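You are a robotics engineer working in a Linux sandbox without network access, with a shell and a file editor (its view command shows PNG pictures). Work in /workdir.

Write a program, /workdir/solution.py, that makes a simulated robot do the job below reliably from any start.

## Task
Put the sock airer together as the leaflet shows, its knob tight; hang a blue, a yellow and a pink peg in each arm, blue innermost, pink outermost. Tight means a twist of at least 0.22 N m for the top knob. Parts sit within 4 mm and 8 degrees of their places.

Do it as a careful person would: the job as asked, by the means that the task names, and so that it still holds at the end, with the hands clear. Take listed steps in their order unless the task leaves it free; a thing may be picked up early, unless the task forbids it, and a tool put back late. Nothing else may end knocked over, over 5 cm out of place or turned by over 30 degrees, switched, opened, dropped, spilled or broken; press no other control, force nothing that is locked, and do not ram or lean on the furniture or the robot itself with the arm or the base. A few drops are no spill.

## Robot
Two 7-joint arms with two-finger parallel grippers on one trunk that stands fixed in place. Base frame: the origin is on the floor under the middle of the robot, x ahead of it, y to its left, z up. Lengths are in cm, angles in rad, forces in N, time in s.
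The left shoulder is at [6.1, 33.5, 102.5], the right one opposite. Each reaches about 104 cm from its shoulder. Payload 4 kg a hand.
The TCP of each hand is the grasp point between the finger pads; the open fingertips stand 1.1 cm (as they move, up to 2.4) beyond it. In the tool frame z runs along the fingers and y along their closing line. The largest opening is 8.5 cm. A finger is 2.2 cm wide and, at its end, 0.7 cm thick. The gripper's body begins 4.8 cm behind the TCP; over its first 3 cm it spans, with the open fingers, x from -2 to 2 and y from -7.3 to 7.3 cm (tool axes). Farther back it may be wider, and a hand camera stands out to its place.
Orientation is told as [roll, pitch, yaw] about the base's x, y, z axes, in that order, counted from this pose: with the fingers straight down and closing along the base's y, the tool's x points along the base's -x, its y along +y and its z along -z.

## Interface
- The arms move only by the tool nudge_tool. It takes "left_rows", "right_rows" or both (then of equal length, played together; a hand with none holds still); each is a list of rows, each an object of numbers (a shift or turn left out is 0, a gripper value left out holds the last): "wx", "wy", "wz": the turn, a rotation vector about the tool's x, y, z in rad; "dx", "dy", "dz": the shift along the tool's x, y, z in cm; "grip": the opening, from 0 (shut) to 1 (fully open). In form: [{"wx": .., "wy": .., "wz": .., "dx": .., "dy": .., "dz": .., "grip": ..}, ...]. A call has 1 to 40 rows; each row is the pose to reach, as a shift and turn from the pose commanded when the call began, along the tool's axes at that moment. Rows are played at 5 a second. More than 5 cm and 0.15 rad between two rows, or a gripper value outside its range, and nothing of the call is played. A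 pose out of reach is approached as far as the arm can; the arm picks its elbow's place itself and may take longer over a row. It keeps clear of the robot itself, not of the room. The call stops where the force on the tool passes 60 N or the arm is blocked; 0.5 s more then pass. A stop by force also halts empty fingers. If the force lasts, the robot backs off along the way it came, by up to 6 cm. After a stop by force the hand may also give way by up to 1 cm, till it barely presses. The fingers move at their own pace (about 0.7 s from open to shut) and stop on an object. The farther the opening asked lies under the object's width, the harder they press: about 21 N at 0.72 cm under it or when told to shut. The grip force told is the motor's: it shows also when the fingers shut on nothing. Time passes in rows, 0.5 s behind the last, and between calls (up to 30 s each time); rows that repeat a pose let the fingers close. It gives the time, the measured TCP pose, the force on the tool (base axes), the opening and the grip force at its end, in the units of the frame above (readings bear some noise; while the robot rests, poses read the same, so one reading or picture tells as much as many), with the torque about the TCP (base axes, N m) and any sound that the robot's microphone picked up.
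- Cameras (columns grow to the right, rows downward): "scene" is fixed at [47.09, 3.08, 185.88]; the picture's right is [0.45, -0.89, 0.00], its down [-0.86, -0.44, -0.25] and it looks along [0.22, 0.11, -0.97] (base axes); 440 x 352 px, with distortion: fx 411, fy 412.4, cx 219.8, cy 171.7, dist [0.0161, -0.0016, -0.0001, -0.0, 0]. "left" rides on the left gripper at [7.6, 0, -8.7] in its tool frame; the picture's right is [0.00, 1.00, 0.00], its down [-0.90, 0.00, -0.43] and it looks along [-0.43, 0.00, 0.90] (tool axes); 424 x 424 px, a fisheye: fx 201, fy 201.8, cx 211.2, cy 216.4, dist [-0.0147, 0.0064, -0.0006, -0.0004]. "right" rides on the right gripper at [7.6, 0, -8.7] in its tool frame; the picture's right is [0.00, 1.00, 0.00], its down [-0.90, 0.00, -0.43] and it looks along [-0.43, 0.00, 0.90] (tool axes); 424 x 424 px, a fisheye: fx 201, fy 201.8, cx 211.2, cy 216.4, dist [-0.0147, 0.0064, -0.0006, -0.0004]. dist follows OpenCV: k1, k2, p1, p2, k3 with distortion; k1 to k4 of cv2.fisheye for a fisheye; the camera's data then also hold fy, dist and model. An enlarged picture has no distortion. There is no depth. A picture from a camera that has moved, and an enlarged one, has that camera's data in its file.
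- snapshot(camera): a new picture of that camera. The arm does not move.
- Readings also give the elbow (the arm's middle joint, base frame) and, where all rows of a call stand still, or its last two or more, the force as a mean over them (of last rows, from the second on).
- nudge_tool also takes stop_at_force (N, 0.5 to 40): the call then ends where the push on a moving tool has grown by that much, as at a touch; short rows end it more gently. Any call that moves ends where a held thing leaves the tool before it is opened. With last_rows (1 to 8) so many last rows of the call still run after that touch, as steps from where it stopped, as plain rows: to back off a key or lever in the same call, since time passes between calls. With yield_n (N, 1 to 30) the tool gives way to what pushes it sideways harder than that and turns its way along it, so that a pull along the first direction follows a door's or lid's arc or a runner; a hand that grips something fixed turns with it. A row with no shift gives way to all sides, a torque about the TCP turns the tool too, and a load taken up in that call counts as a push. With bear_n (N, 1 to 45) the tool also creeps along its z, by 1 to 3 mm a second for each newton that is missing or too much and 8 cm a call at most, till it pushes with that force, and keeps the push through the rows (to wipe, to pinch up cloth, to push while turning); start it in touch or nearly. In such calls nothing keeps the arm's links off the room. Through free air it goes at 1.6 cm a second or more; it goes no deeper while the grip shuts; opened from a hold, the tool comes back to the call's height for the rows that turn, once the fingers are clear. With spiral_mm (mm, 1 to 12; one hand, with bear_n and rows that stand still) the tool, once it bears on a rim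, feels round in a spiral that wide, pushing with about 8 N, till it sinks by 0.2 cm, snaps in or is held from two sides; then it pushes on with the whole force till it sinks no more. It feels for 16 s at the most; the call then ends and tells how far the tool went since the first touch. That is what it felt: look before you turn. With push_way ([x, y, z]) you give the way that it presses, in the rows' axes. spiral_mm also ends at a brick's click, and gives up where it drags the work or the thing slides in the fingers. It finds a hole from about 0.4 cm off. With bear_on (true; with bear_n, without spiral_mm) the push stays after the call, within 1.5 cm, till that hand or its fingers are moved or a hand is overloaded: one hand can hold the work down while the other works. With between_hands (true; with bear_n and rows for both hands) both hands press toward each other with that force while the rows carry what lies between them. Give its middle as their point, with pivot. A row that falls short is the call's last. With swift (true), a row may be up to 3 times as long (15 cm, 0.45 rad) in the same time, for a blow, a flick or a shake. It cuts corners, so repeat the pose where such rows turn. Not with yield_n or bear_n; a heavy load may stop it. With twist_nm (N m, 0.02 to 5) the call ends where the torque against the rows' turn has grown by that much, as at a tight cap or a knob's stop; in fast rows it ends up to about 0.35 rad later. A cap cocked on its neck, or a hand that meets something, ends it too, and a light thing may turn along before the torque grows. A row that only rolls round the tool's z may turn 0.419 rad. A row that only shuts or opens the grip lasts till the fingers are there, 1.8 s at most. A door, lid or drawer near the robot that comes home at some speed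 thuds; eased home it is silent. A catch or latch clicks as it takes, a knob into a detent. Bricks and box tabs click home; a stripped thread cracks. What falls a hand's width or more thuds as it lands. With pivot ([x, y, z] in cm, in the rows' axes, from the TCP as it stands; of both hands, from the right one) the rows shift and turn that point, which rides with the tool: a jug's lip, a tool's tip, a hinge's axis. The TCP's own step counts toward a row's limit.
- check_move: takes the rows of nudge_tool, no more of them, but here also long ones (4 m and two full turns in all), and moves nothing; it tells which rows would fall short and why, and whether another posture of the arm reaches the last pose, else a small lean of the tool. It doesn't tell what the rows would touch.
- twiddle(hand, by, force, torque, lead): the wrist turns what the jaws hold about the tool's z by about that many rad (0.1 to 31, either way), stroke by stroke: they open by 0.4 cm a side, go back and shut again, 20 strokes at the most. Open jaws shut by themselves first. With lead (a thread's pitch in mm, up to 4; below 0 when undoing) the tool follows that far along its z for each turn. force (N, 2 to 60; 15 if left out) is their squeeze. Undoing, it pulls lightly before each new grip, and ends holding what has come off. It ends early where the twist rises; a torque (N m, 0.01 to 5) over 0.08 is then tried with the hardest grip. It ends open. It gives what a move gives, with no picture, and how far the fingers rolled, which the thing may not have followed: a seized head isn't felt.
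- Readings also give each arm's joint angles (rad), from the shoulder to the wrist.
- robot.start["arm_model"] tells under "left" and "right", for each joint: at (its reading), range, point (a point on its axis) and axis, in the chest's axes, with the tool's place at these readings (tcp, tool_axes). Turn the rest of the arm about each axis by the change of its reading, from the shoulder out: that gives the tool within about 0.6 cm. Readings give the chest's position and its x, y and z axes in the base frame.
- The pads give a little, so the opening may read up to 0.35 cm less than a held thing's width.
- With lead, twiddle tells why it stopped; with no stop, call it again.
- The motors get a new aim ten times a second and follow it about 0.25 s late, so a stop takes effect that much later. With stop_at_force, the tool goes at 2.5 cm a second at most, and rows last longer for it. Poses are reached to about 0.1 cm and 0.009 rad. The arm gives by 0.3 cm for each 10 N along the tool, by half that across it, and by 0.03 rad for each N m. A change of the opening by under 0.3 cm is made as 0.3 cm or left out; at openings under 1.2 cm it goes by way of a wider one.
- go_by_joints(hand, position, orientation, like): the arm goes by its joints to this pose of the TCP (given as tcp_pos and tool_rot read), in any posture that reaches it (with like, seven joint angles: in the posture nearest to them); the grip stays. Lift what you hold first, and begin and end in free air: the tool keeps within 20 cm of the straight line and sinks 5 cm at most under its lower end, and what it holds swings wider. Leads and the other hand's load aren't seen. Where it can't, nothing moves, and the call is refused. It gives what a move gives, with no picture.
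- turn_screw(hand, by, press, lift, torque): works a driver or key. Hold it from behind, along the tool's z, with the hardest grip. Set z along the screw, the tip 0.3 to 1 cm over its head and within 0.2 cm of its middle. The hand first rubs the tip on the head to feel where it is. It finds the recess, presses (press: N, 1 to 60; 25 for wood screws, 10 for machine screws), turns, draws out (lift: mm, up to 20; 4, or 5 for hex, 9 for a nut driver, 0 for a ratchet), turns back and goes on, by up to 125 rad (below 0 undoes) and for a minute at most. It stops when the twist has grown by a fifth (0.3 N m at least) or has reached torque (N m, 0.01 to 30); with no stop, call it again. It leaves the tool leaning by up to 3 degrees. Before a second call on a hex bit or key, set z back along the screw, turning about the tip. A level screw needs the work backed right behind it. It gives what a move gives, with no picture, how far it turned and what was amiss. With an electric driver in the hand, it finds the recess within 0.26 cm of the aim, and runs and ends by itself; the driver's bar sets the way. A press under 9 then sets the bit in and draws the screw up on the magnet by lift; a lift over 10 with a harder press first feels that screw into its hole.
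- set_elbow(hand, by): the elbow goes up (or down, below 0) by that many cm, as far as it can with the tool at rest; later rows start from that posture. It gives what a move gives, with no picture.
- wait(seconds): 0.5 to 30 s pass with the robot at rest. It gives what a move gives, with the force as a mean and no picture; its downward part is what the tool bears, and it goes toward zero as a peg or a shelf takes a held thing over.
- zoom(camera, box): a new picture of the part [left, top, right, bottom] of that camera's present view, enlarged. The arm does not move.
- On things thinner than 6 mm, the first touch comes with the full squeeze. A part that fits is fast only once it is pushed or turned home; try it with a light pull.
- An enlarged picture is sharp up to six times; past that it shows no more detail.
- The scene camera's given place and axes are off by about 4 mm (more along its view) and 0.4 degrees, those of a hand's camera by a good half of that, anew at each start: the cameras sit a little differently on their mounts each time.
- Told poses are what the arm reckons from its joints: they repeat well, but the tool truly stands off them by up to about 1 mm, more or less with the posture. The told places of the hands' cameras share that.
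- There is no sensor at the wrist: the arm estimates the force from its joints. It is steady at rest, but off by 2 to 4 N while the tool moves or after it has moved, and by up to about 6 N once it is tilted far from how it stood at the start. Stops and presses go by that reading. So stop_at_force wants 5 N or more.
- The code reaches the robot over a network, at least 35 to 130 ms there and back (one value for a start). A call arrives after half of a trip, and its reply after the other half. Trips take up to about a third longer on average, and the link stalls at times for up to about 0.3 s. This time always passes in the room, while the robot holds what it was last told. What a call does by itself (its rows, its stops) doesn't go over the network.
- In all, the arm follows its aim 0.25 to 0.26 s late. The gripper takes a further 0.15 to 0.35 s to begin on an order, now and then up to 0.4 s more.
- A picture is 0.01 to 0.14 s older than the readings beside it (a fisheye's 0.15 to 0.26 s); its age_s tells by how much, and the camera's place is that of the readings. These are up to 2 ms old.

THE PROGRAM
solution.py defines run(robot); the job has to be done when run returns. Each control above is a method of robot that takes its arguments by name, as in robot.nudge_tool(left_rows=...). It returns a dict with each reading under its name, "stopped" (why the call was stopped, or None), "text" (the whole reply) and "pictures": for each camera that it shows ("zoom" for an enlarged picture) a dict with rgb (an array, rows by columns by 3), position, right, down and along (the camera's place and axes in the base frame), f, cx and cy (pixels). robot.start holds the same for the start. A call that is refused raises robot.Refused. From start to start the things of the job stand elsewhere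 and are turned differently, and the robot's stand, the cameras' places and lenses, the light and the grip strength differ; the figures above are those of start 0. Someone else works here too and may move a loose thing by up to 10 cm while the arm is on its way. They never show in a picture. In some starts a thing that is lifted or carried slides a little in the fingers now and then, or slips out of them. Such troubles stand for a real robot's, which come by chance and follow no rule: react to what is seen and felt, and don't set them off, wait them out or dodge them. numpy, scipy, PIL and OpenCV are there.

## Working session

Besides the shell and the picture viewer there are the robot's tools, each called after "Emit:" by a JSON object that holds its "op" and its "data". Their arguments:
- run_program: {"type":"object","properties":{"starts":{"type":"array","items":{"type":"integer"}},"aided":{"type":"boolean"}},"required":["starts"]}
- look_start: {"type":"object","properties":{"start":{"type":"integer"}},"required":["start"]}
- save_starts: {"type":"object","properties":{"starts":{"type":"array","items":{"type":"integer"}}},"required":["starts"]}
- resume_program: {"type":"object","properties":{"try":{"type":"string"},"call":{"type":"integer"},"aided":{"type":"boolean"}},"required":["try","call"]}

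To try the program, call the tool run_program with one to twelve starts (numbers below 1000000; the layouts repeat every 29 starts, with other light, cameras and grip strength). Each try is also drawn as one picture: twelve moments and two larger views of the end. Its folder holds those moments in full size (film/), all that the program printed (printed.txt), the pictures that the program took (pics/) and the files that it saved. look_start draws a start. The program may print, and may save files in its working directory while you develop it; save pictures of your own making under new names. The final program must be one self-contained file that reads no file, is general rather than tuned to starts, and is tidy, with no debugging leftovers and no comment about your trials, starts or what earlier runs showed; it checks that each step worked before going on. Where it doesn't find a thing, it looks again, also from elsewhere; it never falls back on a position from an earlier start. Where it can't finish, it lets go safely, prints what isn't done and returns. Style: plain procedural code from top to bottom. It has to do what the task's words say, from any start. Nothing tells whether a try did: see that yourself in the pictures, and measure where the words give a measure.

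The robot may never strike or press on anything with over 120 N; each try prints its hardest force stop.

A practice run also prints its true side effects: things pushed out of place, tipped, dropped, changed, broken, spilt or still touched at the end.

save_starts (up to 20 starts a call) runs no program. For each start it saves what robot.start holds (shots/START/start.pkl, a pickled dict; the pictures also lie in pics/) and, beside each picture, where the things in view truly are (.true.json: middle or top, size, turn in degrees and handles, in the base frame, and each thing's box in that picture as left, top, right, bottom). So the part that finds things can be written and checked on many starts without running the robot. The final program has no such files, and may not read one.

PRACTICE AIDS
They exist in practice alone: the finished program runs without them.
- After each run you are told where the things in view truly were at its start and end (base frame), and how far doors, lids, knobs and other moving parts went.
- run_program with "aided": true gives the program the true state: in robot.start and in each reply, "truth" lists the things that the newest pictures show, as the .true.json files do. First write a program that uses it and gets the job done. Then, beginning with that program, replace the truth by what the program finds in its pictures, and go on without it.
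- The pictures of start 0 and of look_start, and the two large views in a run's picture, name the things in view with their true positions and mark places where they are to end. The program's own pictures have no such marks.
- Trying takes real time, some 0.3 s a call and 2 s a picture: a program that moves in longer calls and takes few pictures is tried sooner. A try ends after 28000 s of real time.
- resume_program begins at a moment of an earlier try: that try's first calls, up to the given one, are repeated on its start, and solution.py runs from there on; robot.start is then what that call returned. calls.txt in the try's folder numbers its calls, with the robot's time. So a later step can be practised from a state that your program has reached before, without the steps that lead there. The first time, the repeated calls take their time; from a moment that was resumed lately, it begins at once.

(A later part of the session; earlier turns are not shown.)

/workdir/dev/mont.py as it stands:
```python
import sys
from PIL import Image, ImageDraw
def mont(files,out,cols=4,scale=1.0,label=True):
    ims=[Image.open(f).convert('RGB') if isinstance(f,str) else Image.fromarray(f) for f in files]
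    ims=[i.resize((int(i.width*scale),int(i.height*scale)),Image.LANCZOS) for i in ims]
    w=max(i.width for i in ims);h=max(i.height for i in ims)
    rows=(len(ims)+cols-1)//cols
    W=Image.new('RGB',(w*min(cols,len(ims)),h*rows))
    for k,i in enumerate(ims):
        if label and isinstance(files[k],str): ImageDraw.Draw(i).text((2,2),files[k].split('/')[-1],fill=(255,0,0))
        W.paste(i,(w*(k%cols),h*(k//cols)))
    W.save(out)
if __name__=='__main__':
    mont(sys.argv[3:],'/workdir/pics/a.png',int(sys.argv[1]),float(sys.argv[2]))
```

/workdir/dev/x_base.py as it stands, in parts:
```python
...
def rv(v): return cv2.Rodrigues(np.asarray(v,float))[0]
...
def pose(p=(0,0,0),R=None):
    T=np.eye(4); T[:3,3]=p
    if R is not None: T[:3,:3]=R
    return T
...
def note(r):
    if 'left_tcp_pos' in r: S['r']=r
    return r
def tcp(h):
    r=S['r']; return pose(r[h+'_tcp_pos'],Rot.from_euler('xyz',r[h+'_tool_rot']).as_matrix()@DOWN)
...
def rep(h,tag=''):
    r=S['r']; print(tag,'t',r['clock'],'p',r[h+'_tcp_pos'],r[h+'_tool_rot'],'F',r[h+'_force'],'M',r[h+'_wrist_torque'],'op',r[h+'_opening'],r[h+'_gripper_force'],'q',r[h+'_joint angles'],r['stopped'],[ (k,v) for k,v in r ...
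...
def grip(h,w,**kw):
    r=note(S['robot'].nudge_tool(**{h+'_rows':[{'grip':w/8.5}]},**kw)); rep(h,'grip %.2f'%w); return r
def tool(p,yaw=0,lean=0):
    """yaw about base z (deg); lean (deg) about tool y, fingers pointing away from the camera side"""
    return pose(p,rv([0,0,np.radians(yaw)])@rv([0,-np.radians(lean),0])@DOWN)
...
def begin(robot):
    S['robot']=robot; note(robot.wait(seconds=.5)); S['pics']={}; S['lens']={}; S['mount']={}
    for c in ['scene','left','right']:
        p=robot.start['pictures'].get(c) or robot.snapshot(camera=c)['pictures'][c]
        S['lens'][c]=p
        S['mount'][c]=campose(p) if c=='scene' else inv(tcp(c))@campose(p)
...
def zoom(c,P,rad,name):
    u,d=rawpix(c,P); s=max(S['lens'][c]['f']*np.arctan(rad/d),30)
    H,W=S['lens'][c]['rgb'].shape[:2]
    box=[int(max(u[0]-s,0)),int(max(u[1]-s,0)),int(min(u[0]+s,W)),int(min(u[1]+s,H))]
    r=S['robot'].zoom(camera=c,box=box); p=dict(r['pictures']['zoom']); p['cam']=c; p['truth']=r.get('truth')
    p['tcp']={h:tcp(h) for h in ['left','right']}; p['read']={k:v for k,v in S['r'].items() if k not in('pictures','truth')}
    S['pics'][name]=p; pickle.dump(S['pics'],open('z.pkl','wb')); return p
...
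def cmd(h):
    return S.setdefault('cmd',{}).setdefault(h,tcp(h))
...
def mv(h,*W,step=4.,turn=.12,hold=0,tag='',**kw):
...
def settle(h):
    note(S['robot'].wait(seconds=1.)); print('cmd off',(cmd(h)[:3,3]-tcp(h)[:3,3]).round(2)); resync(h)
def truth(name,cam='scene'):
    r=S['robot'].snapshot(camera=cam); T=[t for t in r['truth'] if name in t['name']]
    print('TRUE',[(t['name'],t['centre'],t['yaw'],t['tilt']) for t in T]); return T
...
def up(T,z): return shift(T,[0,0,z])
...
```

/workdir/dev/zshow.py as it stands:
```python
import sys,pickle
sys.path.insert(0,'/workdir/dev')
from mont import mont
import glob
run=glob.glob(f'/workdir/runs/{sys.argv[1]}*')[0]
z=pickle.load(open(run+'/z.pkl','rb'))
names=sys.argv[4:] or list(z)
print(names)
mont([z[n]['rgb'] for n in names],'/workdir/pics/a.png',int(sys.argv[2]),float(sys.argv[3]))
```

Emit:
{"op": "resume_program", "data": {"try": "011_start1", "call": 144, "aided": true}}

```text
start 1: the program ran to its end; ended at 296 s after 19 calls; force stops 0; side effects: airer knob is still touched; picture: runs/012_start1/film.png
truly, at the start (base frame, cm): airer foot middle [78.5, 14.6, 74.6], turned -59.0 degrees; square post middle [83.0, 41.6, 81.8], turned -80.0 degrees; square hub middle [80.3, -11.8, 74.0], turned -82.0 degrees; slotted arm middle [66.7, 46.5, 74.7], turned -80.0 degrees; slotted arm middle [74.1, 45.3, 74.7], turned 85.0 degrees; slotted arm middle [65.0, -14.4, 74.7], turned -92.0 degrees; slotted arm middle [70.5, -14.6, 74.7], turned -92.0 degrees; pink airer peg middle [57.9, 52.7, 75.9], turned -80.0 degrees; blue airer peg middle [58.7, 48.6, 75.9], turned -80.0 degrees; yellow airer peg middle [59.4, 44.4, 75.9], turned -80.0 degrees; yellow airer peg middle [60.2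, 40.3, 75.9], turned -80.0 degrees; pink airer peg middle [60.9, 36.2, 75.9], turned -80.0 degrees; blue airer peg middle [61.7, 32.0, 75.9], turned -80.0 degrees; yellow airer peg middle [57.8, -6.3, 75.9], turned -92.0 degrees; pink airer peg middle [57.6, -10.5, 75.9], turned -92.0 degrees; blue airer peg middle [57.4, -14.7, 75.9], turned -92.0 degrees
truly, at the end (base frame, cm): airer foot middle [60.1, 10.0, 74.6], turned -45.0 degrees; square post middle [60.1, 9.9, 83.4], turned -46.0 degrees; square hub middle [60.1, 9.9, 89.0], turned -46.0 degrees; slotted arm middle [66.7, 46.5, 74.7], turned -80.0 degrees; slotted arm middle [65.9, 15.5, 89.5], turned 44.0 degrees; slotted arm middle [54.3, 4.3, 89.4], turned -136.0 degrees; slotted arm middle [70.5, -14.6, 74.7], turned -92.0 degrees; pink airer peg middle [57.9, 52.7, 75.9], turned -80.0 degrees; blue airer peg middle [58.7, 48.6, 75.9], turned -80.0 degrees; yellow airer peg middle [59.4, 44.4, 75.9], turned -80.0 degrees; yellow airer peg middle [60.2, 40.3, 75.9], turned -80.0 degrees; pink airer peg middle [60.9, 36.2, 75.9], turned -80.0 degrees; blue airer peg middle [61.7, 32.0, 75.9], turned -80.0 degrees; yellow airer peg middle [57.8, -6.3, 75.9], turned -92.0 degrees; pink airer peg middle [57.6, -10.5, 75.9], turned -92.0 degrees; blue airer peg middle [57.4, -14.7, 75.9], turned -92.0 degrees
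err [ 0.03 -0.02 -0.03] [ 0.002  0.001 -0.002] real 2.1 centre t 276.5 p [60.11, 9.98, 95.57] [-0.002, -0.001, 3.14] F [0.2, 0.7, 1.3] M [-0.07, 0.16, 0.02] op 4.03 26.6 q [0.267, 0.757, -0.291, 1.056, 0.206, 1.356, -0.525] None []
err [ 0.03  0.02 -0.01] [-0.002 -0.002 -0.005] real 5.5 back t 280.6 p [60.11, 10.02, 95.59] [0.002, -0.002, -1.576] F [-0.2, 0.1, 0.4] M [0.02, 0.04, 0.0] op 4.03 26.7 q [0.428, 0.731, 0.063, 1.073, -0.044, 1.337, -1.937] None []
err [-0.03  0.    2.05] [-0.002  0.001 -0.005] real 4.4 on t 283.4 p [60.05, 10.0, 94.05] [-0.001, -0.002, -1.576] F [-1.2, 0.1, 1.0] M [0.14, 0.0, 0.01] op 4.03 26.5 q [0.429, 0.744, 0.065, 1.101, -0.047, 1.3, -1.936] stopped in row 11 (left hand): the force on the tool changed by as much as was asked; the commanded pose now lies on the row's line, as far along as the tool got []
roll t 285.5 p [60.06, 9.98, 94.03] [-0.003, 0.0, -2.474] F [-1.5, 1.0, 8.5] M [0.34, 0.22, 0.06] op 4.03 26.5 q [0.339, 0.754, -0.133, 1.091, 0.094, 1.306, -1.127] None []
roll t 287.6 p [60.05, 9.99, 94.01] [-0.003, 0.004, 2.911] F [-0.8, 2.5, 6.2] M [0.1, 0.3, 0.18] op 4.03 26.8 q [0.248, 0.768, -0.328, 1.096, 0.239, 1.307, -0.321] None []
roll t 289.7 p [60.09, 9.93, 93.98] [-0.005, 0.0, 2.009] F [-1.1, 2.5, 7.7] M [0.12, 0.29, -0.01] op 4.03 27.2 q [0.168, 0.803, -0.522, 1.089, 0.382, 1.335, 0.494] None []
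roll t 291.8 p [60.08, 9.91, 93.96] [-0.004, -0.002, 1.11] F [-0.8, 1.0, 8.4] M [0.15, 0.32, 0.03] op 4.03 26.2 q [0.094, 0.846, -0.709, 1.084, 0.522, 1.374, 1.311] None []
cmd off [-0.04  0.1   0.09]
err [-0.02  0.01 -0.55] [0. 0. 0.] real 3.7 pull t 295.8 p [60.07, 9.91, 94.21] [-0.004, -0.002, 1.11] F [0.0, -0.2, -1.9] M [0.03, 0.1, 0.0] op 4.03 26.2 q [0.094, 0.843, -0.709, 1.084, 0.52, 1.377, 1.311] None []
```

```bash
cd /workdir; tail -8 runs/012_start1/calls.txt; cat > dev/x7.py <<'E'
def run(robot):
    begin(robot)
    L,R='left','right'
    np.set_printoptions(precision=3,suppress=True,linewidth=170)
    for k in range(4):
        t=time.time(); r=note(robot.twiddle(hand=L,by=31,lead=1.25,torque=.35)); rep(L,'twiddle %.0f'%(time.time()-t)); zoom(R,[60,10,92],4,'k9_%d'%k); truth('foot',R)
        if r['stopped']: break
    settle(L); grip(L,0)
    for k in range(3):
        r=note(robot.nudge_tool(left_rows=[{'wz':.02*(i+1)} for i in range(20)],twist_nm=.3)); rep(L,'twist'); truth('foot',R)
        note(robot.wait(seconds=1)); rep(L,'wait'); grip(L,5.5); grip(L,0)
    grip(L,6); settle(L); mv(L,up(cmd(L),6)); zoom(R,[60,10,92],4,'done');truth('',R)
E
cat dev/x_base.py dev/x7.py > solution.py
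```

```text
156 287.8 s zoom
157 289.7 s nudge_tool
158 289.8 s zoom
159 291.8 s nudge_tool
160 291.9 s zoom
161 293.5 s wait
162 295.8 s nudge_tool
163 295.9 s zoom
```

Emit:
{"op": "resume_program", "data": {"try": "012_start1", "call": 160, "aided": true}}

```text
start 1: the program ran to its end; ended at 498 s after 35 calls; force stops 0; side effects: none; picture: runs/013_start1/film.png
truly, at the start (base frame, cm): airer foot middle [78.5, 14.6, 74.6], turned -59.0 degrees; square post middle [83.0, 41.6, 81.8], turned -80.0 degrees; square hub middle [80.3, -11.8, 74.0], turned -82.0 degrees; slotted arm middle [66.7, 46.5, 74.7], turned -80.0 degrees; slotted arm middle [74.1, 45.3, 74.7], turned 85.0 degrees; slotted arm middle [65.0, -14.4, 74.7], turned -92.0 degrees; slotted arm middle [70.5, -14.6, 74.7], turned -92.0 degrees; pink airer peg middle [57.9, 52.7, 75.9], turned -80.0 degrees; blue airer peg middle [58.7, 48.6, 75.9], turned -80.0 degrees; yellow airer peg middle [59.4, 44.4, 75.9], turned -80.0 degrees; yellow airer peg middle [60.2, 40.3, 75.9], turned -80.0 degrees; pink airer peg middle [60.9, 36.2, 75.9], turned -80.0 degrees; blue airer peg middle [61.7, 32.0, 75.9], turned -80.0 degrees; yellow airer peg middle [57.8, -6.3, 75.9], turned -92.0 degrees; pink airer peg middle [57.6, -10.5, 75.9], turned -92.0 degrees; blue airer peg middle [57.4, -14.7, 75.9], turned -92.0 degrees
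truly, at the end (base frame, cm): airer foot middle [60.1, 10.0, 74.6], turned -45.0 degrees; square post middle [60.1, 10.0, 83.1], turned -47.0 degrees; square hub middle [60.0, 10.0, 88.8], turned -47.0 degrees; slotted arm middle [66.7, 46.5, 74.7], turned -80.0 degrees; slotted arm middle [65.9, 15.5, 89.3], turned 43.0 degrees; slotted arm middle [54.2, 4.5, 89.3], turned -137.0 degrees; slotted arm middle [70.5, -14.6, 74.7], turned -92.0 degrees; pink airer peg middle [57.9, 52.7, 75.9], turned -80.0 degrees; blue airer peg middle [58.7, 48.6, 75.9], turned -80.0 degrees; yellow airer peg middle [59.4, 44.4, 75.9], turned -80.0 degrees; blue airer peg middle [61.7, 32.0, 75.9], turned -80.0 degrees; yellow airer peg middle [57.8, -6.3, 75.9], turned -92.0 degrees; pink airer peg middle [57.6, -10.5, 75.9], turned -92.0 degrees; blue airer peg middle [57.4, -14.7, 75.9], turned -92.0 degrees; pink airer peg middle [57.3, -18.9, 75.9], turned -92.0 degrees; yellow airer peg middle [56.9, -27.3, 75.9], turned -92.0 degrees
pose is now the measured one []
TRUE [('airer foot', [60.1, 10.0, 74.6], -45.0, 0)]
wait t 485.4 p [60.06, 10.06, 93.45] [-0.002, -0.002, 2.103] F [-1.1, 0.8, -1.0] M [0.03, -0.17, -0.08] op 4.03 26.4 q [0.312, 0.757, -0.187, 1.108, 0.136, 1.286, 0.552] None []
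grip 5.50 t 486.6 p [60.06, 10.06, 93.45] [-0.002, -0.002, 2.103] F [-1.1, 0.8, -0.9] M [0.01, -0.14, -0.09] op 5.47 0.1 q [0.312, 0.757, -0.187, 1.108, 0.136, 1.286, 0.552] None []
grip 0.00 t 488.4 p [60.06, 10.06, 93.46] [-0.002, -0.002, 2.103] F [-1.2, 0.8, -0.9] M [0.0, -0.13, -0.06] op 4.03 26.4 q [0.312, 0.757, -0.187, 1.108, 0.136, 1.286, 0.552] None []
twist t 489.5 p [60.06, 10.06, 93.46] [-0.002, -0.002, 2.087] F [-1.4, 1.1, -0.5] M [-0.02, -0.18, -0.12] op 4.03 26.7 q [0.311, 0.757, -0.19, 1.108, 0.138, 1.288, 0.567] stopped in row 3 (left hand): the torque grew by the amount asked; the commanded pose is now the measured one []
TRUE [('airer foot', [60.1, 10.0, 74.6], -45.0, 0)]
wait t 491.2 p [60.06, 10.06, 93.46] [-0.002, -0.002, 2.087] F [-1.3, 1.1, -0.4] M [0.0, -0.18, -0.12] op 4.03 27.1 q [0.311, 0.757, -0.19, 1.108, 0.138, 1.288, 0.565] None []
grip 5.50 t 492.5 p [60.06, 10.06, 93.46] [-0.002, -0.002, 2.087] F [-1.4, 1.2, -0.4] M [0.0, -0.2, -0.14] op 5.47 0.0 q [0.311, 0.757, -0.19, 1.108, 0.138, 1.288, 0.565] None []
grip 0.00 t 494.2 p [60.06, 10.07, 93.46] [-0.002, -0.002, 2.087] F [-1.5, 1.2, -0.4] M [0.0, -0.18, -0.13] op 4.03 26.9 q [0.311, 0.757, -0.19, 1.108, 0.138, 1.286, 0.565] None []
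grip 6.00 t 495.4 p [60.06, 10.07, 93.46] [-0.002, -0.002, 2.087] F [-1.4, 1.2, -0.4] M [-0.01, -0.19, -0.11] op 6.0 0.1 q [0.311, 0.757, -0.19, 1.108, 0.138, 1.286, 0.565] None []
cmd off [ 0.06  0.02 -0.01]
TRUE [('airer foot', [60.1, 10.0, 74.6], -45.0, 0), ('square post', [60.1, 10.0, 83.1], -47.0, 0), ('square hub', [60.0, 10.0, 88.8], -47.0, 0), ('slotted arm', [66.7, 46.5, 74.7], -80.0, 0), ('slotted arm', [65.9, 15.5, 89.3], 43.0, 0), ('slotted arm', [54.2, 4.5, 89.3], -137.0, 0), ('slotted arm', [70.5, -14.6, 74.7], -92.0, 0), ('pink airer peg', [57.9, 52.7, 75.9], -80.0, 0), ('blue airer peg', [58.7, 48.6, 75.9], -80.0, 0), ('yellow airer peg', [59.4, 44.4, 75.9], -80.0, 0), ('blue airer peg', [61.7, 32.0, 75.9], -80.0, 0), ('yellow airer peg', [57.8, -6.3, 75.9], -92.0, 0), ('pink airer peg', [57.6, -10.5, 75.9], -92.0, 0), ('blue airer peg', [57.4, -14.7, 75.9], -92.0, 0), ('pink airer peg', [57.3, -18.9, 75.9], -92.0, 0), ('yellow airer peg', [56.9, -27.3, 75.9], -92.0, 0)]
```

```bash
cd /workdir; cut -c1-460 runs/013_start1/printed.txt | head -16; python3 dev/zshow.py 013 5 .9; tail -32 runs/013_start1/calls.txt | tr '\n' ';'
```

```text
twiddle 91 t 356.6 p [60.09, 10.07, 93.77] [-0.01, 0.004, -0.458] F [0.6, 1.1, -0.2] M [-0.08, 0.15, 0.04] op 6.08 0.1 q [0.058, 0.876, -0.798, 1.079, 0.581, 1.4, 2.848] None [('fingers rolled', 14.137), ('strokes', 6)]
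TRUE [('airer foot', [60.1, 10.0, 74.6], -45.0, 0)]
twiddle 89 t 418.9 p [60.2, 10.06, 93.58] [-0.005, 0.002, -0.466] F [0.4, 1.3, 0.6] M [-0.14, 0.13, 0.12] op 6.08 0.1 q [0.07, 0.871, -0.768, 1.079, 0.565, 1.389, 2.868] None [('fingers rolled', 12.566), ('strokes', 5)]
TRUE [('airer foot', [60.1, 10.0, 74.6], -45.0, 0)]
twiddle 80 t 473.7 p [60.12, 10.09, 93.44] [0.003, -0.002, 2.152] F [-0.5, 0.8, -0.3] M [0.01, -0.06, 0.0] op 6.08 0.0 q [0.312, 0.761, -0.176, 1.1, 0.124, 1.293, 0.513] the twist at the wrist rose to the torque asked for [('fingers rolled', 7.522), ('strokes', 5)]
TRUE [('airer foot', [60.1, 10.0, 74.6], -45.0, 0)]
cmd off [0. 0. 0.]
grip 0.00 t 476.9 p [60.12, 10.09, 93.45] [0.003, -0.002, 2.152] F [-0.4, 1.0, -0.3] M [-0.03, -0.05, 0.01] op 4.03 26.5 q [0.312, 0.761, -0.176, 1.101, 0.124, 1.293, 0.513] None []
twist t 478.3 p [60.08, 10.06, 93.45] [0.0, -0.002, 2.107] F [-1.3, 1.1, 0.0] M [-0.09, -0.12, -0.07] op 4.03 26.4 q [0.311, 0.759, -0.187, 1.105, 0.133, 1.29, 0.55] stopped in row 4 (left hand): the torque grew by the amount asked; the commanded pose is now the measured one []
TRUE [('airer foot', [60.1, 10.0, 74.6], -45.0, 0)]
wait t 480.0 p [60.07, 10.05, 93.45] [0.0, -0.002, 2.107] F [-1.1, 1.1, 0.0] M [-0.09, -0.14, -0.08] op 4.03 26.5 q [0.311, 0.759, -0.187, 1.105, 0.134, 1.29, 0.55] None []
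grip 5.50 t 481.2 p [60.07, 10.05, 93.45] [0.0, -0.002, 2.107] F [-1.2, 1.2, 0.0] M [-0.06, -0.14, -0.07] op 5.47 0.0 q [0.311, 0.759, -0.187, 1.105, 0.134, 1.29, 0.55] None []
grip 0.00 t 482.5 p [60.07, 10.07, 93.45] [0.0, -0.002, 2.108] F [-1.2, 1.3, 0.0] M [-0.07, -0.16, -0.07] op 4.03 26.9 q [0.311, 0.759, -0.187, 1.105, 0.134, 1.29, 0.55] None []
twist t 483.6 p [60.06, 10.06, 93.45] [-0.002, -0.002, 2.103] F [-1.1, 0.7, -0.9] M [0.03, -0.15, -0.07] op 4.03 26.6 q [0.312, 0.757, -0.187, 1.107, 0.136, 1.288, 0.553] stopped in row 3 (left hand): the torque grew by the amount asked; the commanded pose is now the measured one []
TRUE [('airer foot', [60.1, 10.0, 74.6], -45.0, 0)]
wait t 485.4 p [60.06, 10.06, 93.45] [-0.002, -0.002, 2.103] F [-1.1, 0.8, -1.0] M [0.03, -0.17, -0.08] op 4.03 26.4 q [0.312, 0.757, -0.187, 1.108, 0.136, 1.286, 0.552] None []
['k9_0', 'k9_1', 'k9_2', 'done']
164 293.5 s snapshot;165 356.6 s twiddle;166 356.7 s zoom;167 356.8 s snapshot;168 418.9 s twiddle;169 419.0 s zoom;170 419.1 s snapshot;171 473.7 s twiddle;172 473.9 s zoom;173 474.0 s snapshot;174 475.6 s wait;175 476.9 s nudge_tool;176 478.3 s nudge_tool;177 478.4 s snapshot;178 480.0 s wait;179 481.2 s nudge_tool;180 482.5 s nudge_tool;181 483.6 s nudge_tool;182 483.7 s snapshot;183 485.4 s wait;184 486.6 s nudge_tool;185 488.4 s nudge_tool;186 489.5 s nudge_tool;187 489.6 s snapshot;188 491.2 s wait;189 492.5 s nudge_tool;190 494.2 s nudge_tool;191 495.4 s nudge_tool;192 497.1 s wait;193 498.1 s nudge_tool;194 498.2 s zoom;195 498.4 s snapshot;
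```

View /workdir/pics/a.png

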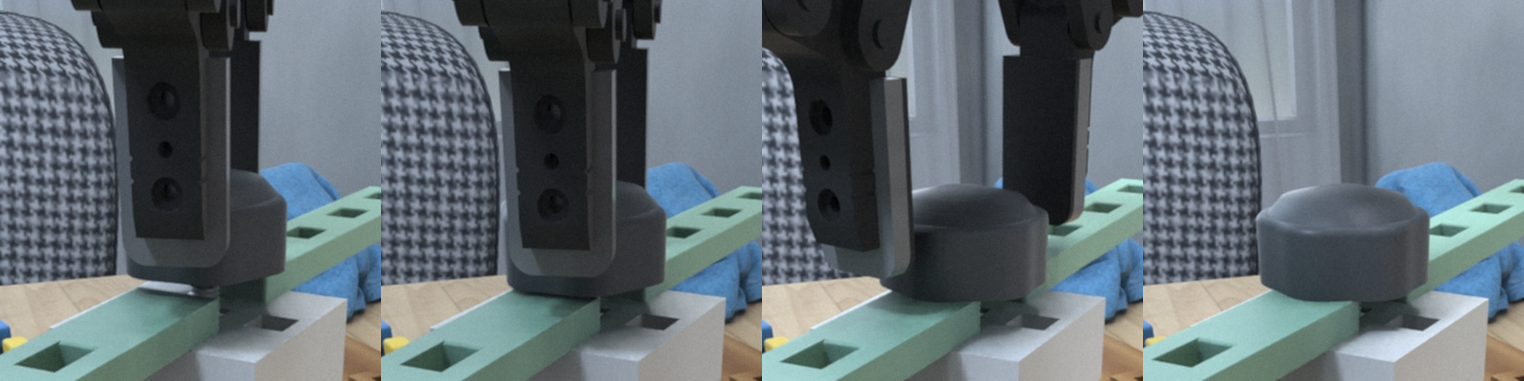

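```bash
cd /workdir; cat > dev/x8.py <<'E'
def run(robot):
    begin(robot)
    L,R='left','right'
    np.set_printoptions(precision=3,suppress=True,linewidth=170)
    mv(R,tool([55,-17,92],-110,-80),tool([72,-8,88],-80,-70),hold=2,tag='side')
    for k,(c,r0,off) in enumerate([([61.68,32.0,78.9],6.2,0),([60.2,40.3,78.9],9.7,.08),([60.92,36.15,78.9],13.2,.16)]):
        A=pose(c,rv([0,0,np.radians(100)])); G=tool([0,0,1.0],0,0)
        grip(L,3.2); mv(L,up(A@G,20),up(A@G,5),hold=3); zoom(L,c,3,'peg%d'%k); mv(L,A@G,step=2,hold=2); grip(L,0); mv(L,up(A@G,5),step=1,tag='lift')
        B=pose([60.05,10,92.3],rv([0,0,np.radians(43)]))@pose([r0,off,0])
        mv(L,up(A@G,22),up(B@G,8),up(B@G,5.2),hold=3,tag='over'); zoom(L,B[:3,3],3,'over%d'%k); zoom(R,B[:3,3],5,'overs%d'%k)
        mv(L,up(B@G,-.5),step=.3,stop_at_force=6,tag='in'); zoom(L,B[:3,3],3,'in%d'%k); zoom(R,B[:3,3],5,'ins%d'%k)
        if tcp(L)[2,3]>(B@G)[2,3]+.4: mv(L,cmd(L),hold=2,bear_n=6,spiral_mm=2,tag='spiral'); zoom(R,B[:3,3],5,'sp%d'%k)
        grip(L,3.2); settle(L); mv(L,up(cmd(L),8)); truth('',R)
    zoom(R,[65,15,90],10,'end')
E
cat dev/x_base.py dev/x8.py > solution.py
```

```text
(no output)
```

Emit:
{"op": "resume_program", "data": {"try": "013_start1", "call": 195, "aided": true}}

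```text
start 1: the program ran to its end; ended at 610 s after 59 calls; force stops 0; side effects: none; picture: runs/014_start1/film.png
truly, at the start (base frame, cm): airer foot middle [78.5, 14.6, 74.6], turned -59.0 degrees; square post middle [83.0, 41.6, 81.8], turned -80.0 degrees; square hub middle [80.3, -11.8, 74.0], turned -82.0 degrees; slotted arm middle [66.7, 46.5, 74.7], turned -80.0 degrees; slotted arm middle [74.1, 45.3, 74.7], turned 85.0 degrees; slotted arm middle [65.0, -14.4, 74.7], turned -92.0 degrees; slotted arm middle [70.5, -14.6, 74.7], turned -92.0 degrees; pink airer peg middle [57.9, 52.7, 75.9], turned -80.0 degrees; blue airer peg middle [58.7, 48.6, 75.9], turned -80.0 degrees; yellow airer peg middle [59.4, 44.4, 75.9], turned -80.0 degrees; yellow airer peg middle [60.2, 40.3, 75.9], turned -80.0 degrees; pink airer peg middle [60.9, 36.2, 75.9], turned -80.0 degrees; blue airer peg middle [61.7, 32.0, 75.9], turned -80.0 degrees; yellow airer peg middle [57.8, -6.3, 75.9], turned -92.0 degrees; pink airer peg middle [57.6, -10.5, 75.9], turned -92.0 degrees; blue airer peg middle [57.4, -14.7, 75.9], turned -92.0 degrees
truly, at the end (base frame, cm): airer foot middle [60.1, 10.0, 74.6], turned -46.0 degrees; square post middle [60.1, 10.1, 83.2], turned -46.0 degrees; square hub middle [60.2, 10.1, 88.8], turned -46.0 degrees; slotted arm middle [66.6, 46.4, 74.7], turned -79.0 degrees; slotted arm middle [66.0, 15.7, 89.2], turned 43.0 degrees; slotted arm middle [54.4, 4.6, 89.4], turned -136.0 degrees; slotted arm middle [70.5, -14.6, 74.7], turned -92.0 degrees; pink airer peg middle [57.8, 52.6, 75.9], turned -79.0 degrees; blue airer peg middle [58.5, 48.5, 75.9], turned -79.0 degrees; yellow airer peg middle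 [59.3, 44.4, 75.9], turned -79.0 degrees; yellow airer peg middle [67.2, 16.8, 89.6], turned -136.0 degrees; pink airer peg middle [69.8, 19.2, 92.4], turned -138.0 degrees; blue airer peg middle [64.7, 14.4, 92.3], turned -137.0 degrees; yellow airer peg middle [57.8, -6.3, 75.9], turned -92.0 degrees; pink airer peg middle [57.6, -10.5, 75.9], turned -92.0 degrees; blue airer peg middle [57.4, -14.7, 75.9], turned -92.0 degrees
87] [-0.005, -0.004, 1.745] F [-1.0, -0.5, 1.7] M [0.01, 0.1, 0.09] op 1.41 26.4 q [-0.188, 0.841, -0.232, 1.44, 0.23, 0.881, 1.281] None []
err [ 0.08 -0.04  0.03] [ 0.002 -0.002  0.001] real 2.4 lift t 579.8 p [61.0, 36.11, 84.93] [-0.002, -0.002, 1.746] F [0.5, 0.8, 1.4] M [-0.11, 0.08, 0.09] op 1.41 27.2 q [-0.199, 0.773, -0.253, 1.391, 0.211, 1.002, 1.299] None []
err [-0.02 -0.02  0.  ] [ 0.001 -0.004  0.002] real 5.0 over t 584.1 p [69.57, 19.1, 98.5] [-0.002, -0.003, 0.752] F [-0.3, 1.0, 0.7] M [-0.16, -0.05, 0.13] op 1.41 26.7 q [0.105, 0.956, -0.433, 0.585, 0.353, 1.641, 2.053] None []
err [0.08 0.   4.  ] [ 0.001 -0.009  0.003] real 4.2 in t 586.8 p [69.67, 19.12, 96.8] [-0.005, -0.007, 0.754] F [0.4, 0.8, 2.5] M [-0.14, 0.2, 0.07] op 1.41 26.6 q [0.094, 0.955, -0.433, 0.644, 0.354, 1.58, 2.039] stopped in row 9 (left hand): the force on the tool changed by as much as was asked; the commanded pose now lies on the row's line, as far along as the tool got []
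err [ 0.03  0.09 -0.5 ] [ 0.001  0.001 -0.023] real 40.6 spiral t 604.5 p [69.7, 19.21, 96.3] [-0.004, -0.007, 0.731] F [0.6, 0.8, 8.4] M [0.16, -0.11, -0.05] op 1.41 26.3 q [0.091, 0.956, -0.431, 0.66, 0.353, 1.566, 2.061] None [('the left tool went since the first touch', [0.02, 0.06, -0.46])]
grip 3.20 t 606.4 p [69.7, 19.2, 96.32] [-0.005, -0.009, 0.731] F [0.1, -0.5, 1.9] M [0.08, -0.05, -0.03] op 3.2 0.1 q [0.091, 0.955, -0.431, 0.66, 0.353, 1.564, 2.061] None []
cmd off [-0.01  0.01 -0.04]
err [-0.03 -0.11 -0.51] [0.004 0.004 0.014] real 0.9  t 609.3 p [69.68, 19.09, 103.83] [0.001, -0.009, 0.745] F [1.4, 0.4, -0.1] M [0.09, 0.31, 0.02] op 3.2 0.0 q [0.162, 0.998, -0.405, 0.302, 0.361, 1.861, 2.115] None []
TRUE [('airer foot', [60.1, 10.0, 74.6], -46.0, 0), ('square post', [60.1, 10.1, 83.2], -46.0, 1), ('square hub', [60.2, 10.1, 88.8], -46.0, 1), ('slotted arm', [66.6, 46.4, 74.7], -79.0, 0), ('slotted arm', [66.0, 15.7, 89.2], 43.0, 1), ('slotted arm', [54.4, 4.6, 89.4], -136.0, 1), ('slotted arm', [70.5, -14.6, 74.7], -92.0, 0), ('pink airer peg', [57.8, 52.6, 75.9], -79.0, 0), ('blue airer peg', [58.5, 48.5, 75.9], -79.0, 0), ('yellow airer peg', [59.3, 44.4, 75.9], -79.0, 0), ('yellow airer peg', [67.2, 16.8, 89.6], -136.0, 1), ('pink airer peg', [69.8, 19.2, 92.4], -138.0, 1), ('blue airer peg', [64.7, 14.4, 92.3], -137.0, 1), ('yellow airer peg', [57.8, -6.3, 75.9], -92.0, 0), ('pink airer peg', [57.6, -10.5, 75.9], -92.0, 0), ('blue airer peg', [57.4, -14.7, 75.9], -92.0, 0)]
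```

```bash
cd /workdir; grep -v TRUE runs/014_start1/printed.txt | cut -c1-330 ; python3 dev/zshow.py 014 6 .75;  tail -58 runs/014_start1/calls.txt | grep nudge | tr '\n' ';'
```

```text
err [ 0.   -0.01 -0.05] [ 0.002  0.003 -0.004] real 2.3 side t 502.9 p [72.0, -8.01, 87.95] [-0.007, 1.224, -1.407] F [-4.6, 2.7, 0.2] M [-0.34, 0.04, -0.64] op 5.95 0.1 q [-0.188, 1.48, -0.719, 0.496, -0.478, 1.503, 1.841] None []
grip 3.20 t 504.2 p [60.01, 10.0, 99.42] [-0.002, -0.002, 2.088] F [0.3, 0.2, 0.1] M [0.07, 0.03, 0.01] op 3.2 0.0 q [0.316, 0.724, -0.194, 0.979, 0.131, 1.449, 0.576] None []
grip 0.00 t 510.4 p [61.71, 32.06, 79.9] [0.0, 0.0, 1.745] F [-0.6, 0.5, 0.8] M [-0.2, -0.08, -0.03] op 1.41 26.5 q [-0.113, 0.857, -0.232, 1.407, 0.222, 0.906, 1.218] None []
err [0.05 0.07 0.06] [-0.     0.002 -0.   ] real 2.2 lift t 512.3 p [61.73, 32.07, 84.96] [0.002, 0.0, 1.745] F [-0.1, 1.4, -0.8] M [0.05, -0.1, -0.1] op 1.41 26.4 q [-0.122, 0.787, -0.25, 1.363, 0.206, 1.019, 1.232] None []
err [0.05 0.03 0.02] [0.001 0.001 0.002] real 5.4 over t 516.5 p [64.63, 14.26, 98.52] [0.002, 0.0, 0.752] F [0.0, 0.5, 0.8] M [-0.13, -0.03, -0.02] op 1.41 26.9 q [0.141, 0.845, -0.463, 0.827, 0.342, 1.529, 1.913] None []
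err [0.09 0.12 4.11] [ 0.003 -0.004  0.003] real 4.0 in t 519.2 p [64.67, 14.35, 96.91] [0.0, -0.005, 0.753] F [-0.6, 0.6, 1.7] M [-0.08, -0.06, 0.02] op 1.41 25.9 q [0.134, 0.846, -0.461, 0.878, 0.346, 1.477, 1.904] stopped in row 9 (left hand): the force on the tool changed by as much as was asked; the commanded pose now lies 
err [-0.07 -0.23 -0.54] [-0.    -0.003 -0.006] real 41.0 spiral t 536.7 p [64.6, 14.12, 96.37] [-0.002, -0.007, 0.747] F [1.2, 3.2, 6.2] M [-0.11, -0.11, 0.08] op 1.41 26.3 q [0.136, 0.848, -0.459, 0.894, 0.346, 1.457, 1.902] None [('the left tool went since the first touch', [-0.02, -0.24, -0.52])]
grip 3.20 t 538.5 p [64.58, 14.13, 96.39] [-0.002, -0.007, 0.747] F [-0.3, 1.4, 0.5] M [-0.22, 0.05, 0.07] op 3.2 0.0 q [0.136, 0.846, -0.459, 0.895, 0.347, 1.457, 1.902] None []
cmd off [ 0.01 -0.01 -0.02]
err [-0.07 -0.12 -0.55] [-0.003  0.009  0.017] real 1.1  t 541.6 p [64.52, 14.01, 103.84] [0.002, 0.002, 0.764] F [0.8, 1.3, 0.3] M [-0.08, 0.12, 0.03] op 3.2 0.1 q [0.176, 0.84, -0.454, 0.658, 0.333, 1.693, 1.929] None []
grip 3.20 t 542.5 p [64.51, 14.01, 103.88] [0.002, 0.0, 0.764] F [0.7, 1.2, 0.7] M [-0.07, 0.13, 0.07] op 3.2 0.1 q [0.176, 0.84, -0.454, 0.656, 0.335, 1.695, 1.929] None []
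err [-0.59 -0.32 -0.56] [-0.005  0.006  0.013] real 2.7  t 546.4 p [59.61, 39.98, 84.34] [0.007, 0.004, 1.758] F [0.1, 0.3, 1.3] M [0.01, 0.12, -0.04] op 3.2 0.0 q [-0.272, 0.764, -0.243, 1.431, 0.195, 0.976, 1.368] None []
err [-0.64 -0.3  -0.58] [-0.005  0.006  0.013] real 1.1  t 548.1 p [59.56, 40.0, 79.32] [0.007, 0.004, 1.758] F [0.4, 0.7, 0.6] M [0.04, 0.16, 0.05] op 3.2 0.1 q [-0.265, 0.838, -0.227, 1.473, 0.216, 0.862, 1.353] None []
grip 0.00 t 549.4 p [59.71, 40.03, 79.39] [0.0, 0.003, 1.758] F [3.1, 2.0, 0.8] M [-0.11, 0.07, 0.04] op 1.41 26.5 q [-0.265, 0.836, -0.227, 1.475, 0.216, 0.857, 1.353] None []
err [-0.57 -0.28 -0.58] [-0.006  0.006  0.012] real 2.6 lift t 551.2 p [59.63, 40.02, 84.32] [0.007, 0.005, 1.757] F [-0.8, 0.4, 0.0] M [-0.08, -0.19, -0.02] op 1.41 26.5 q [-0.274, 0.766, -0.246, 1.429, 0.199, 0.977, 1.365] None []
err [-0.14 -0.08 -0.49] [-0.007  0.01   0.013] real 5.2 over t 555.5 p [66.95, 16.59, 98.01] [0.002, 0.012, 0.764] F [0.5, 0.9, 0.3] M [-0.1, 0.09, -0.1] op 1.41 26.8 q [0.113, 0.901, -0.456, 0.726, 0.34, 1.574, 1.967] None []
err [-0.16 -0.02  3.45] [-0.005  0.002  0.016] real 4.5 in t 558.1 p [66.93, 16.65, 96.25] [-0.002, 0.005, 0.766] F [0.5, 0.0, 1.4] M [0.05, 0.12, 0.02] op 1.41 26.7 q [0.105, 0.899, -0.452, 0.791, 0.344, 1.51, 1.955] stopped in row 9 (left hand): the force on the tool changed by as much as was asked; the commanded pose now lies
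err [ 0.15  0.03 -3.21] [ 0.018 -0.003 -0.003] real 16.8 spiral t 565.9 p [67.08, 16.68, 93.04] [0.009, -0.01, 0.763] F [0.1, 0.5, 2.0] M [-0.06, 0.01, 0.1] op 1.41 26.9 q [0.106, 0.918, -0.442, 0.855, 0.363, 1.431, 1.939] stopped in row 3 (left hand): it sank and bears again, or is held from two sides; the commanded pose is now
grip 3.20 t 567.3 p [67.08, 16.68, 93.03] [0.009, -0.01, 0.763] F [0.0, 0.7, 1.2] M [-0.03, 0.01, 0.09] op 3.17 0.0 q [0.108, 0.918, -0.44, 0.855, 0.363, 1.431, 1.939] None []
cmd off [0. 0. 0.]
grip 3.20 t 571.1 p [67.08, 16.67, 101.0] [0.009, -0.01, 0.763] F [-0.2, 0.3, 1.0] M [-0.01, -0.06, 0.01] op 3.17 0.0 q [0.143, 0.895, -0.44, 0.632, 0.353, 1.662, 1.983] None []
grip 0.00 t 578.0 p [61.01, 36.13, 79.87] [-0.005, -0.004, 1.745] F [-1.0, -0.5, 1.7] M [0.01, 0.1, 0.09] op 1.41 26.4 q [-0.188, 0.841, -0.232, 1.44, 0.23, 0.881, 1.281] None []
err [ 0.08 -0.04  0.03] [ 0.002 -0.002  0.001] real 2.4 lift t 579.8 p [61.0, 36.11, 84.93] [-0.002, -0.002, 1.746] F [0.5, 0.8, 1.4] M [-0.11, 0.08, 0.09] op 1.41 27.2 q [-0.199, 0.773, -0.253, 1.391, 0.211, 1.002, 1.299] None []
err [-0.02 -0.02  0.  ] [ 0.001 -0.004  0.002] real 5.0 over t 584.1 p [69.57, 19.1, 98.5] [-0.002, -0.003, 0.752] F [-0.3, 1.0, 0.7] M [-0.16, -0.05, 0.13] op 1.41 26.7 q [0.105, 0.956, -0.433, 0.585, 0.353, 1.641, 2.053] None []
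err [0.08 0.   4.  ] [ 0.001 -0.009  0.003] real 4.2 in t 586.8 p [69.67, 19.12, 96.8] [-0.005, -0.007, 0.754] F [0.4, 0.8, 2.5] M [-0.14, 0.2, 0.07] op 1.41 26.6 q [0.094, 0.955, -0.433, 0.644, 0.354, 1.58, 2.039] stopped in row 9 (left hand): the force on the tool changed by as much as was asked; the commanded pose now lies on
err [ 0.03  0.09 -0.5 ] [ 0.001  0.001 -0.023] real 40.6 spiral t 604.5 p [69.7, 19.21, 96.3] [-0.004, -0.007, 0.731] F [0.6, 0.8, 8.4] M [0.16, -0.11, -0.05] op 1.41 26.3 q [0.091, 0.956, -0.431, 0.66, 0.353, 1.566, 2.061] None [('the left tool went since the first touch', [0.02, 0.06, -0.46])]
grip 3.20 t 606.4 p [69.7, 19.2, 96.32] [-0.005, -0.009, 0.731] F [0.1, -0.5, 1.9] M [0.08, -0.05, -0.03] op 3.2 0.1 q [0.091, 0.955, -0.431, 0.66, 0.353, 1.564, 2.061] None []
cmd off [-0.01  0.01 -0.04]
err [-0.03 -0.11 -0.51] [0.004 0.004 0.014] real 0.9  t 609.3 p [69.68, 19.09, 103.83] [0.001, -0.009, 0.745] F [1.4, 0.4, -0.1] M [0.09, 0.31, 0.02] op 3.2 0.0 q [0.162, 0.998, -0.405, 0.302, 0.361, 1.861, 2.115] None []
['peg0', 'over0', 'overs0', 'in0', 'ins0', 'sp0', 'peg1', 'over1', 'overs1', 'in1', 'ins1', 'sp1', 'peg2', 'over2', 'overs2', 'in2', 'ins2', 'sp2', 'end']
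199 502.9 s nudge_tool;200 504.2 s nudge_tool;201 507.4 s nudge_tool;203 509.2 s nudge_tool;204 510.4 s nudge_tool;205 512.3 s nudge_tool;206 516.5 s nudge_tool;209 519.2 s nudge_tool;212 536.7 s nudge_tool;214 538.5 s nudge_tool;216 541.6 s nudge_tool;218 542.5 s nudge_tool;219 546.4 s nudge_tool;221 548.1 s nudge_tool;222 549.4 s nudge_tool;223 551.2 s nudge_tool;224 555.5 s nudge_tool;227 558.1 s nudge_tool;230 565.9 s nudge_tool;232 567.3 s nudge_tool;234 570.2 s nudge_tool;236 571.1 s nudge_tool;237 575.0 s nudge_tool;239 576.8 s nudge_tool;240 578.0 s nudge_tool;241 579.8 s nudge_tool;242 584.1 s nudge_tool;245 586.8 s nudge_tool;248 604.5 s nudge_tool;250 606.4 s nudge_tool;252 609.3 s nudge_tool;
```

View /workdir/pics/a.png

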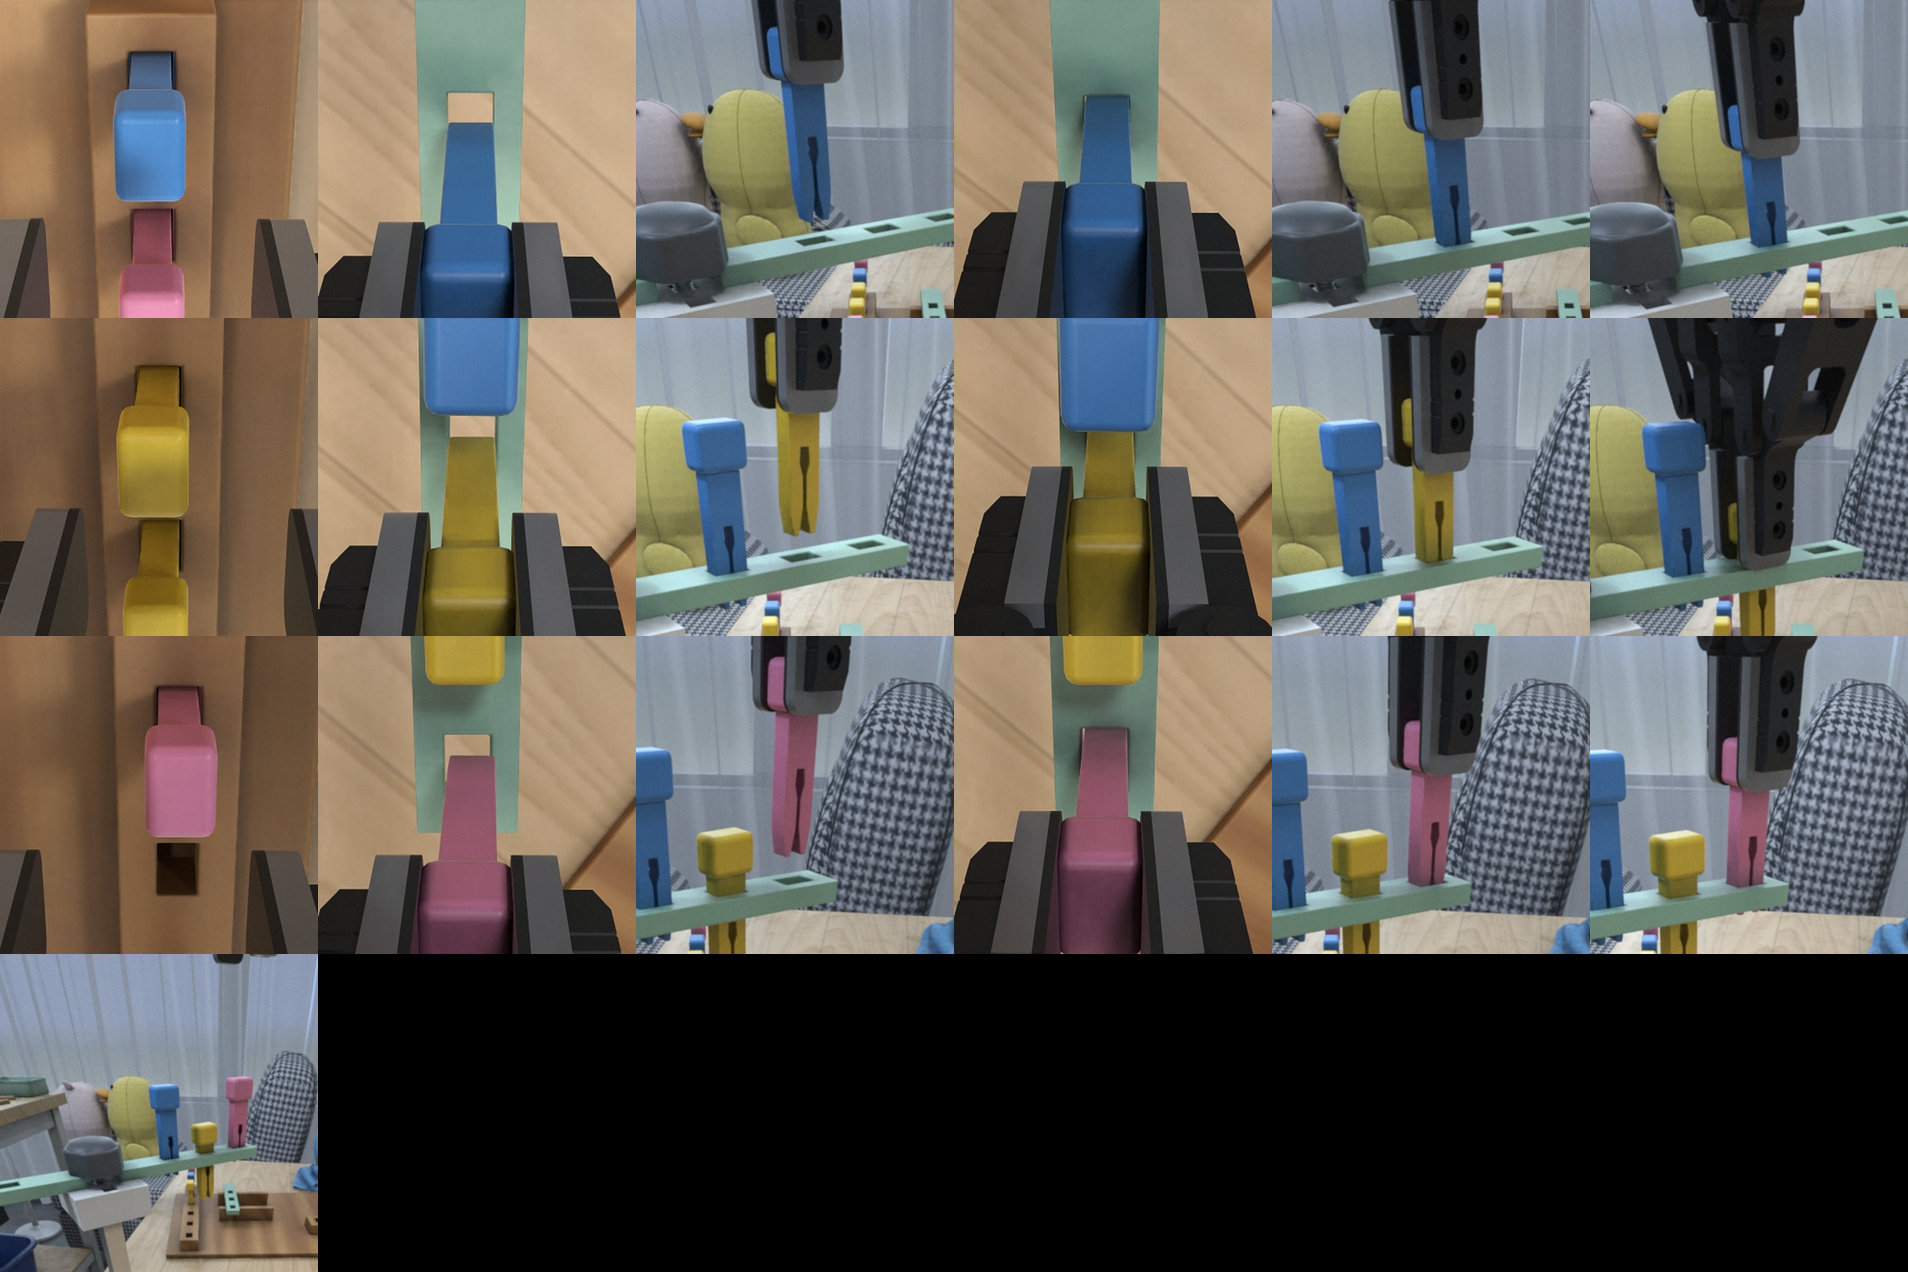

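```bash
cd /workdir; cat > dev/x9.py <<'E'
def run(robot):
    begin(robot)
    L,R='left','right'
    def show(r): print(r['left_tcp_pos'],r['left_force'],r['stopped'],r.get('heard'))
    for k in range(14):
        show(note(robot.nudge_tool(left_rows=[{'dz':.1}])))
    for k in range(4):
        r=note(robot.nudge_tool(left_rows=[{'dz':.2*(i+1)} for i in range(15)],stop_at_force=7+2*k)); show(r); truth('pink',R); truth('foot',R); zoom(R,[69,19,91],5,'s%d'%k)
    for k in range(8):
        show(note(robot.nudge_tool(left_rows=[{'dz':-.15}])))
    truth('post',R)
E
cat dev/x_base.py dev/x9.py > solution.py
```

```text
(no output)
```

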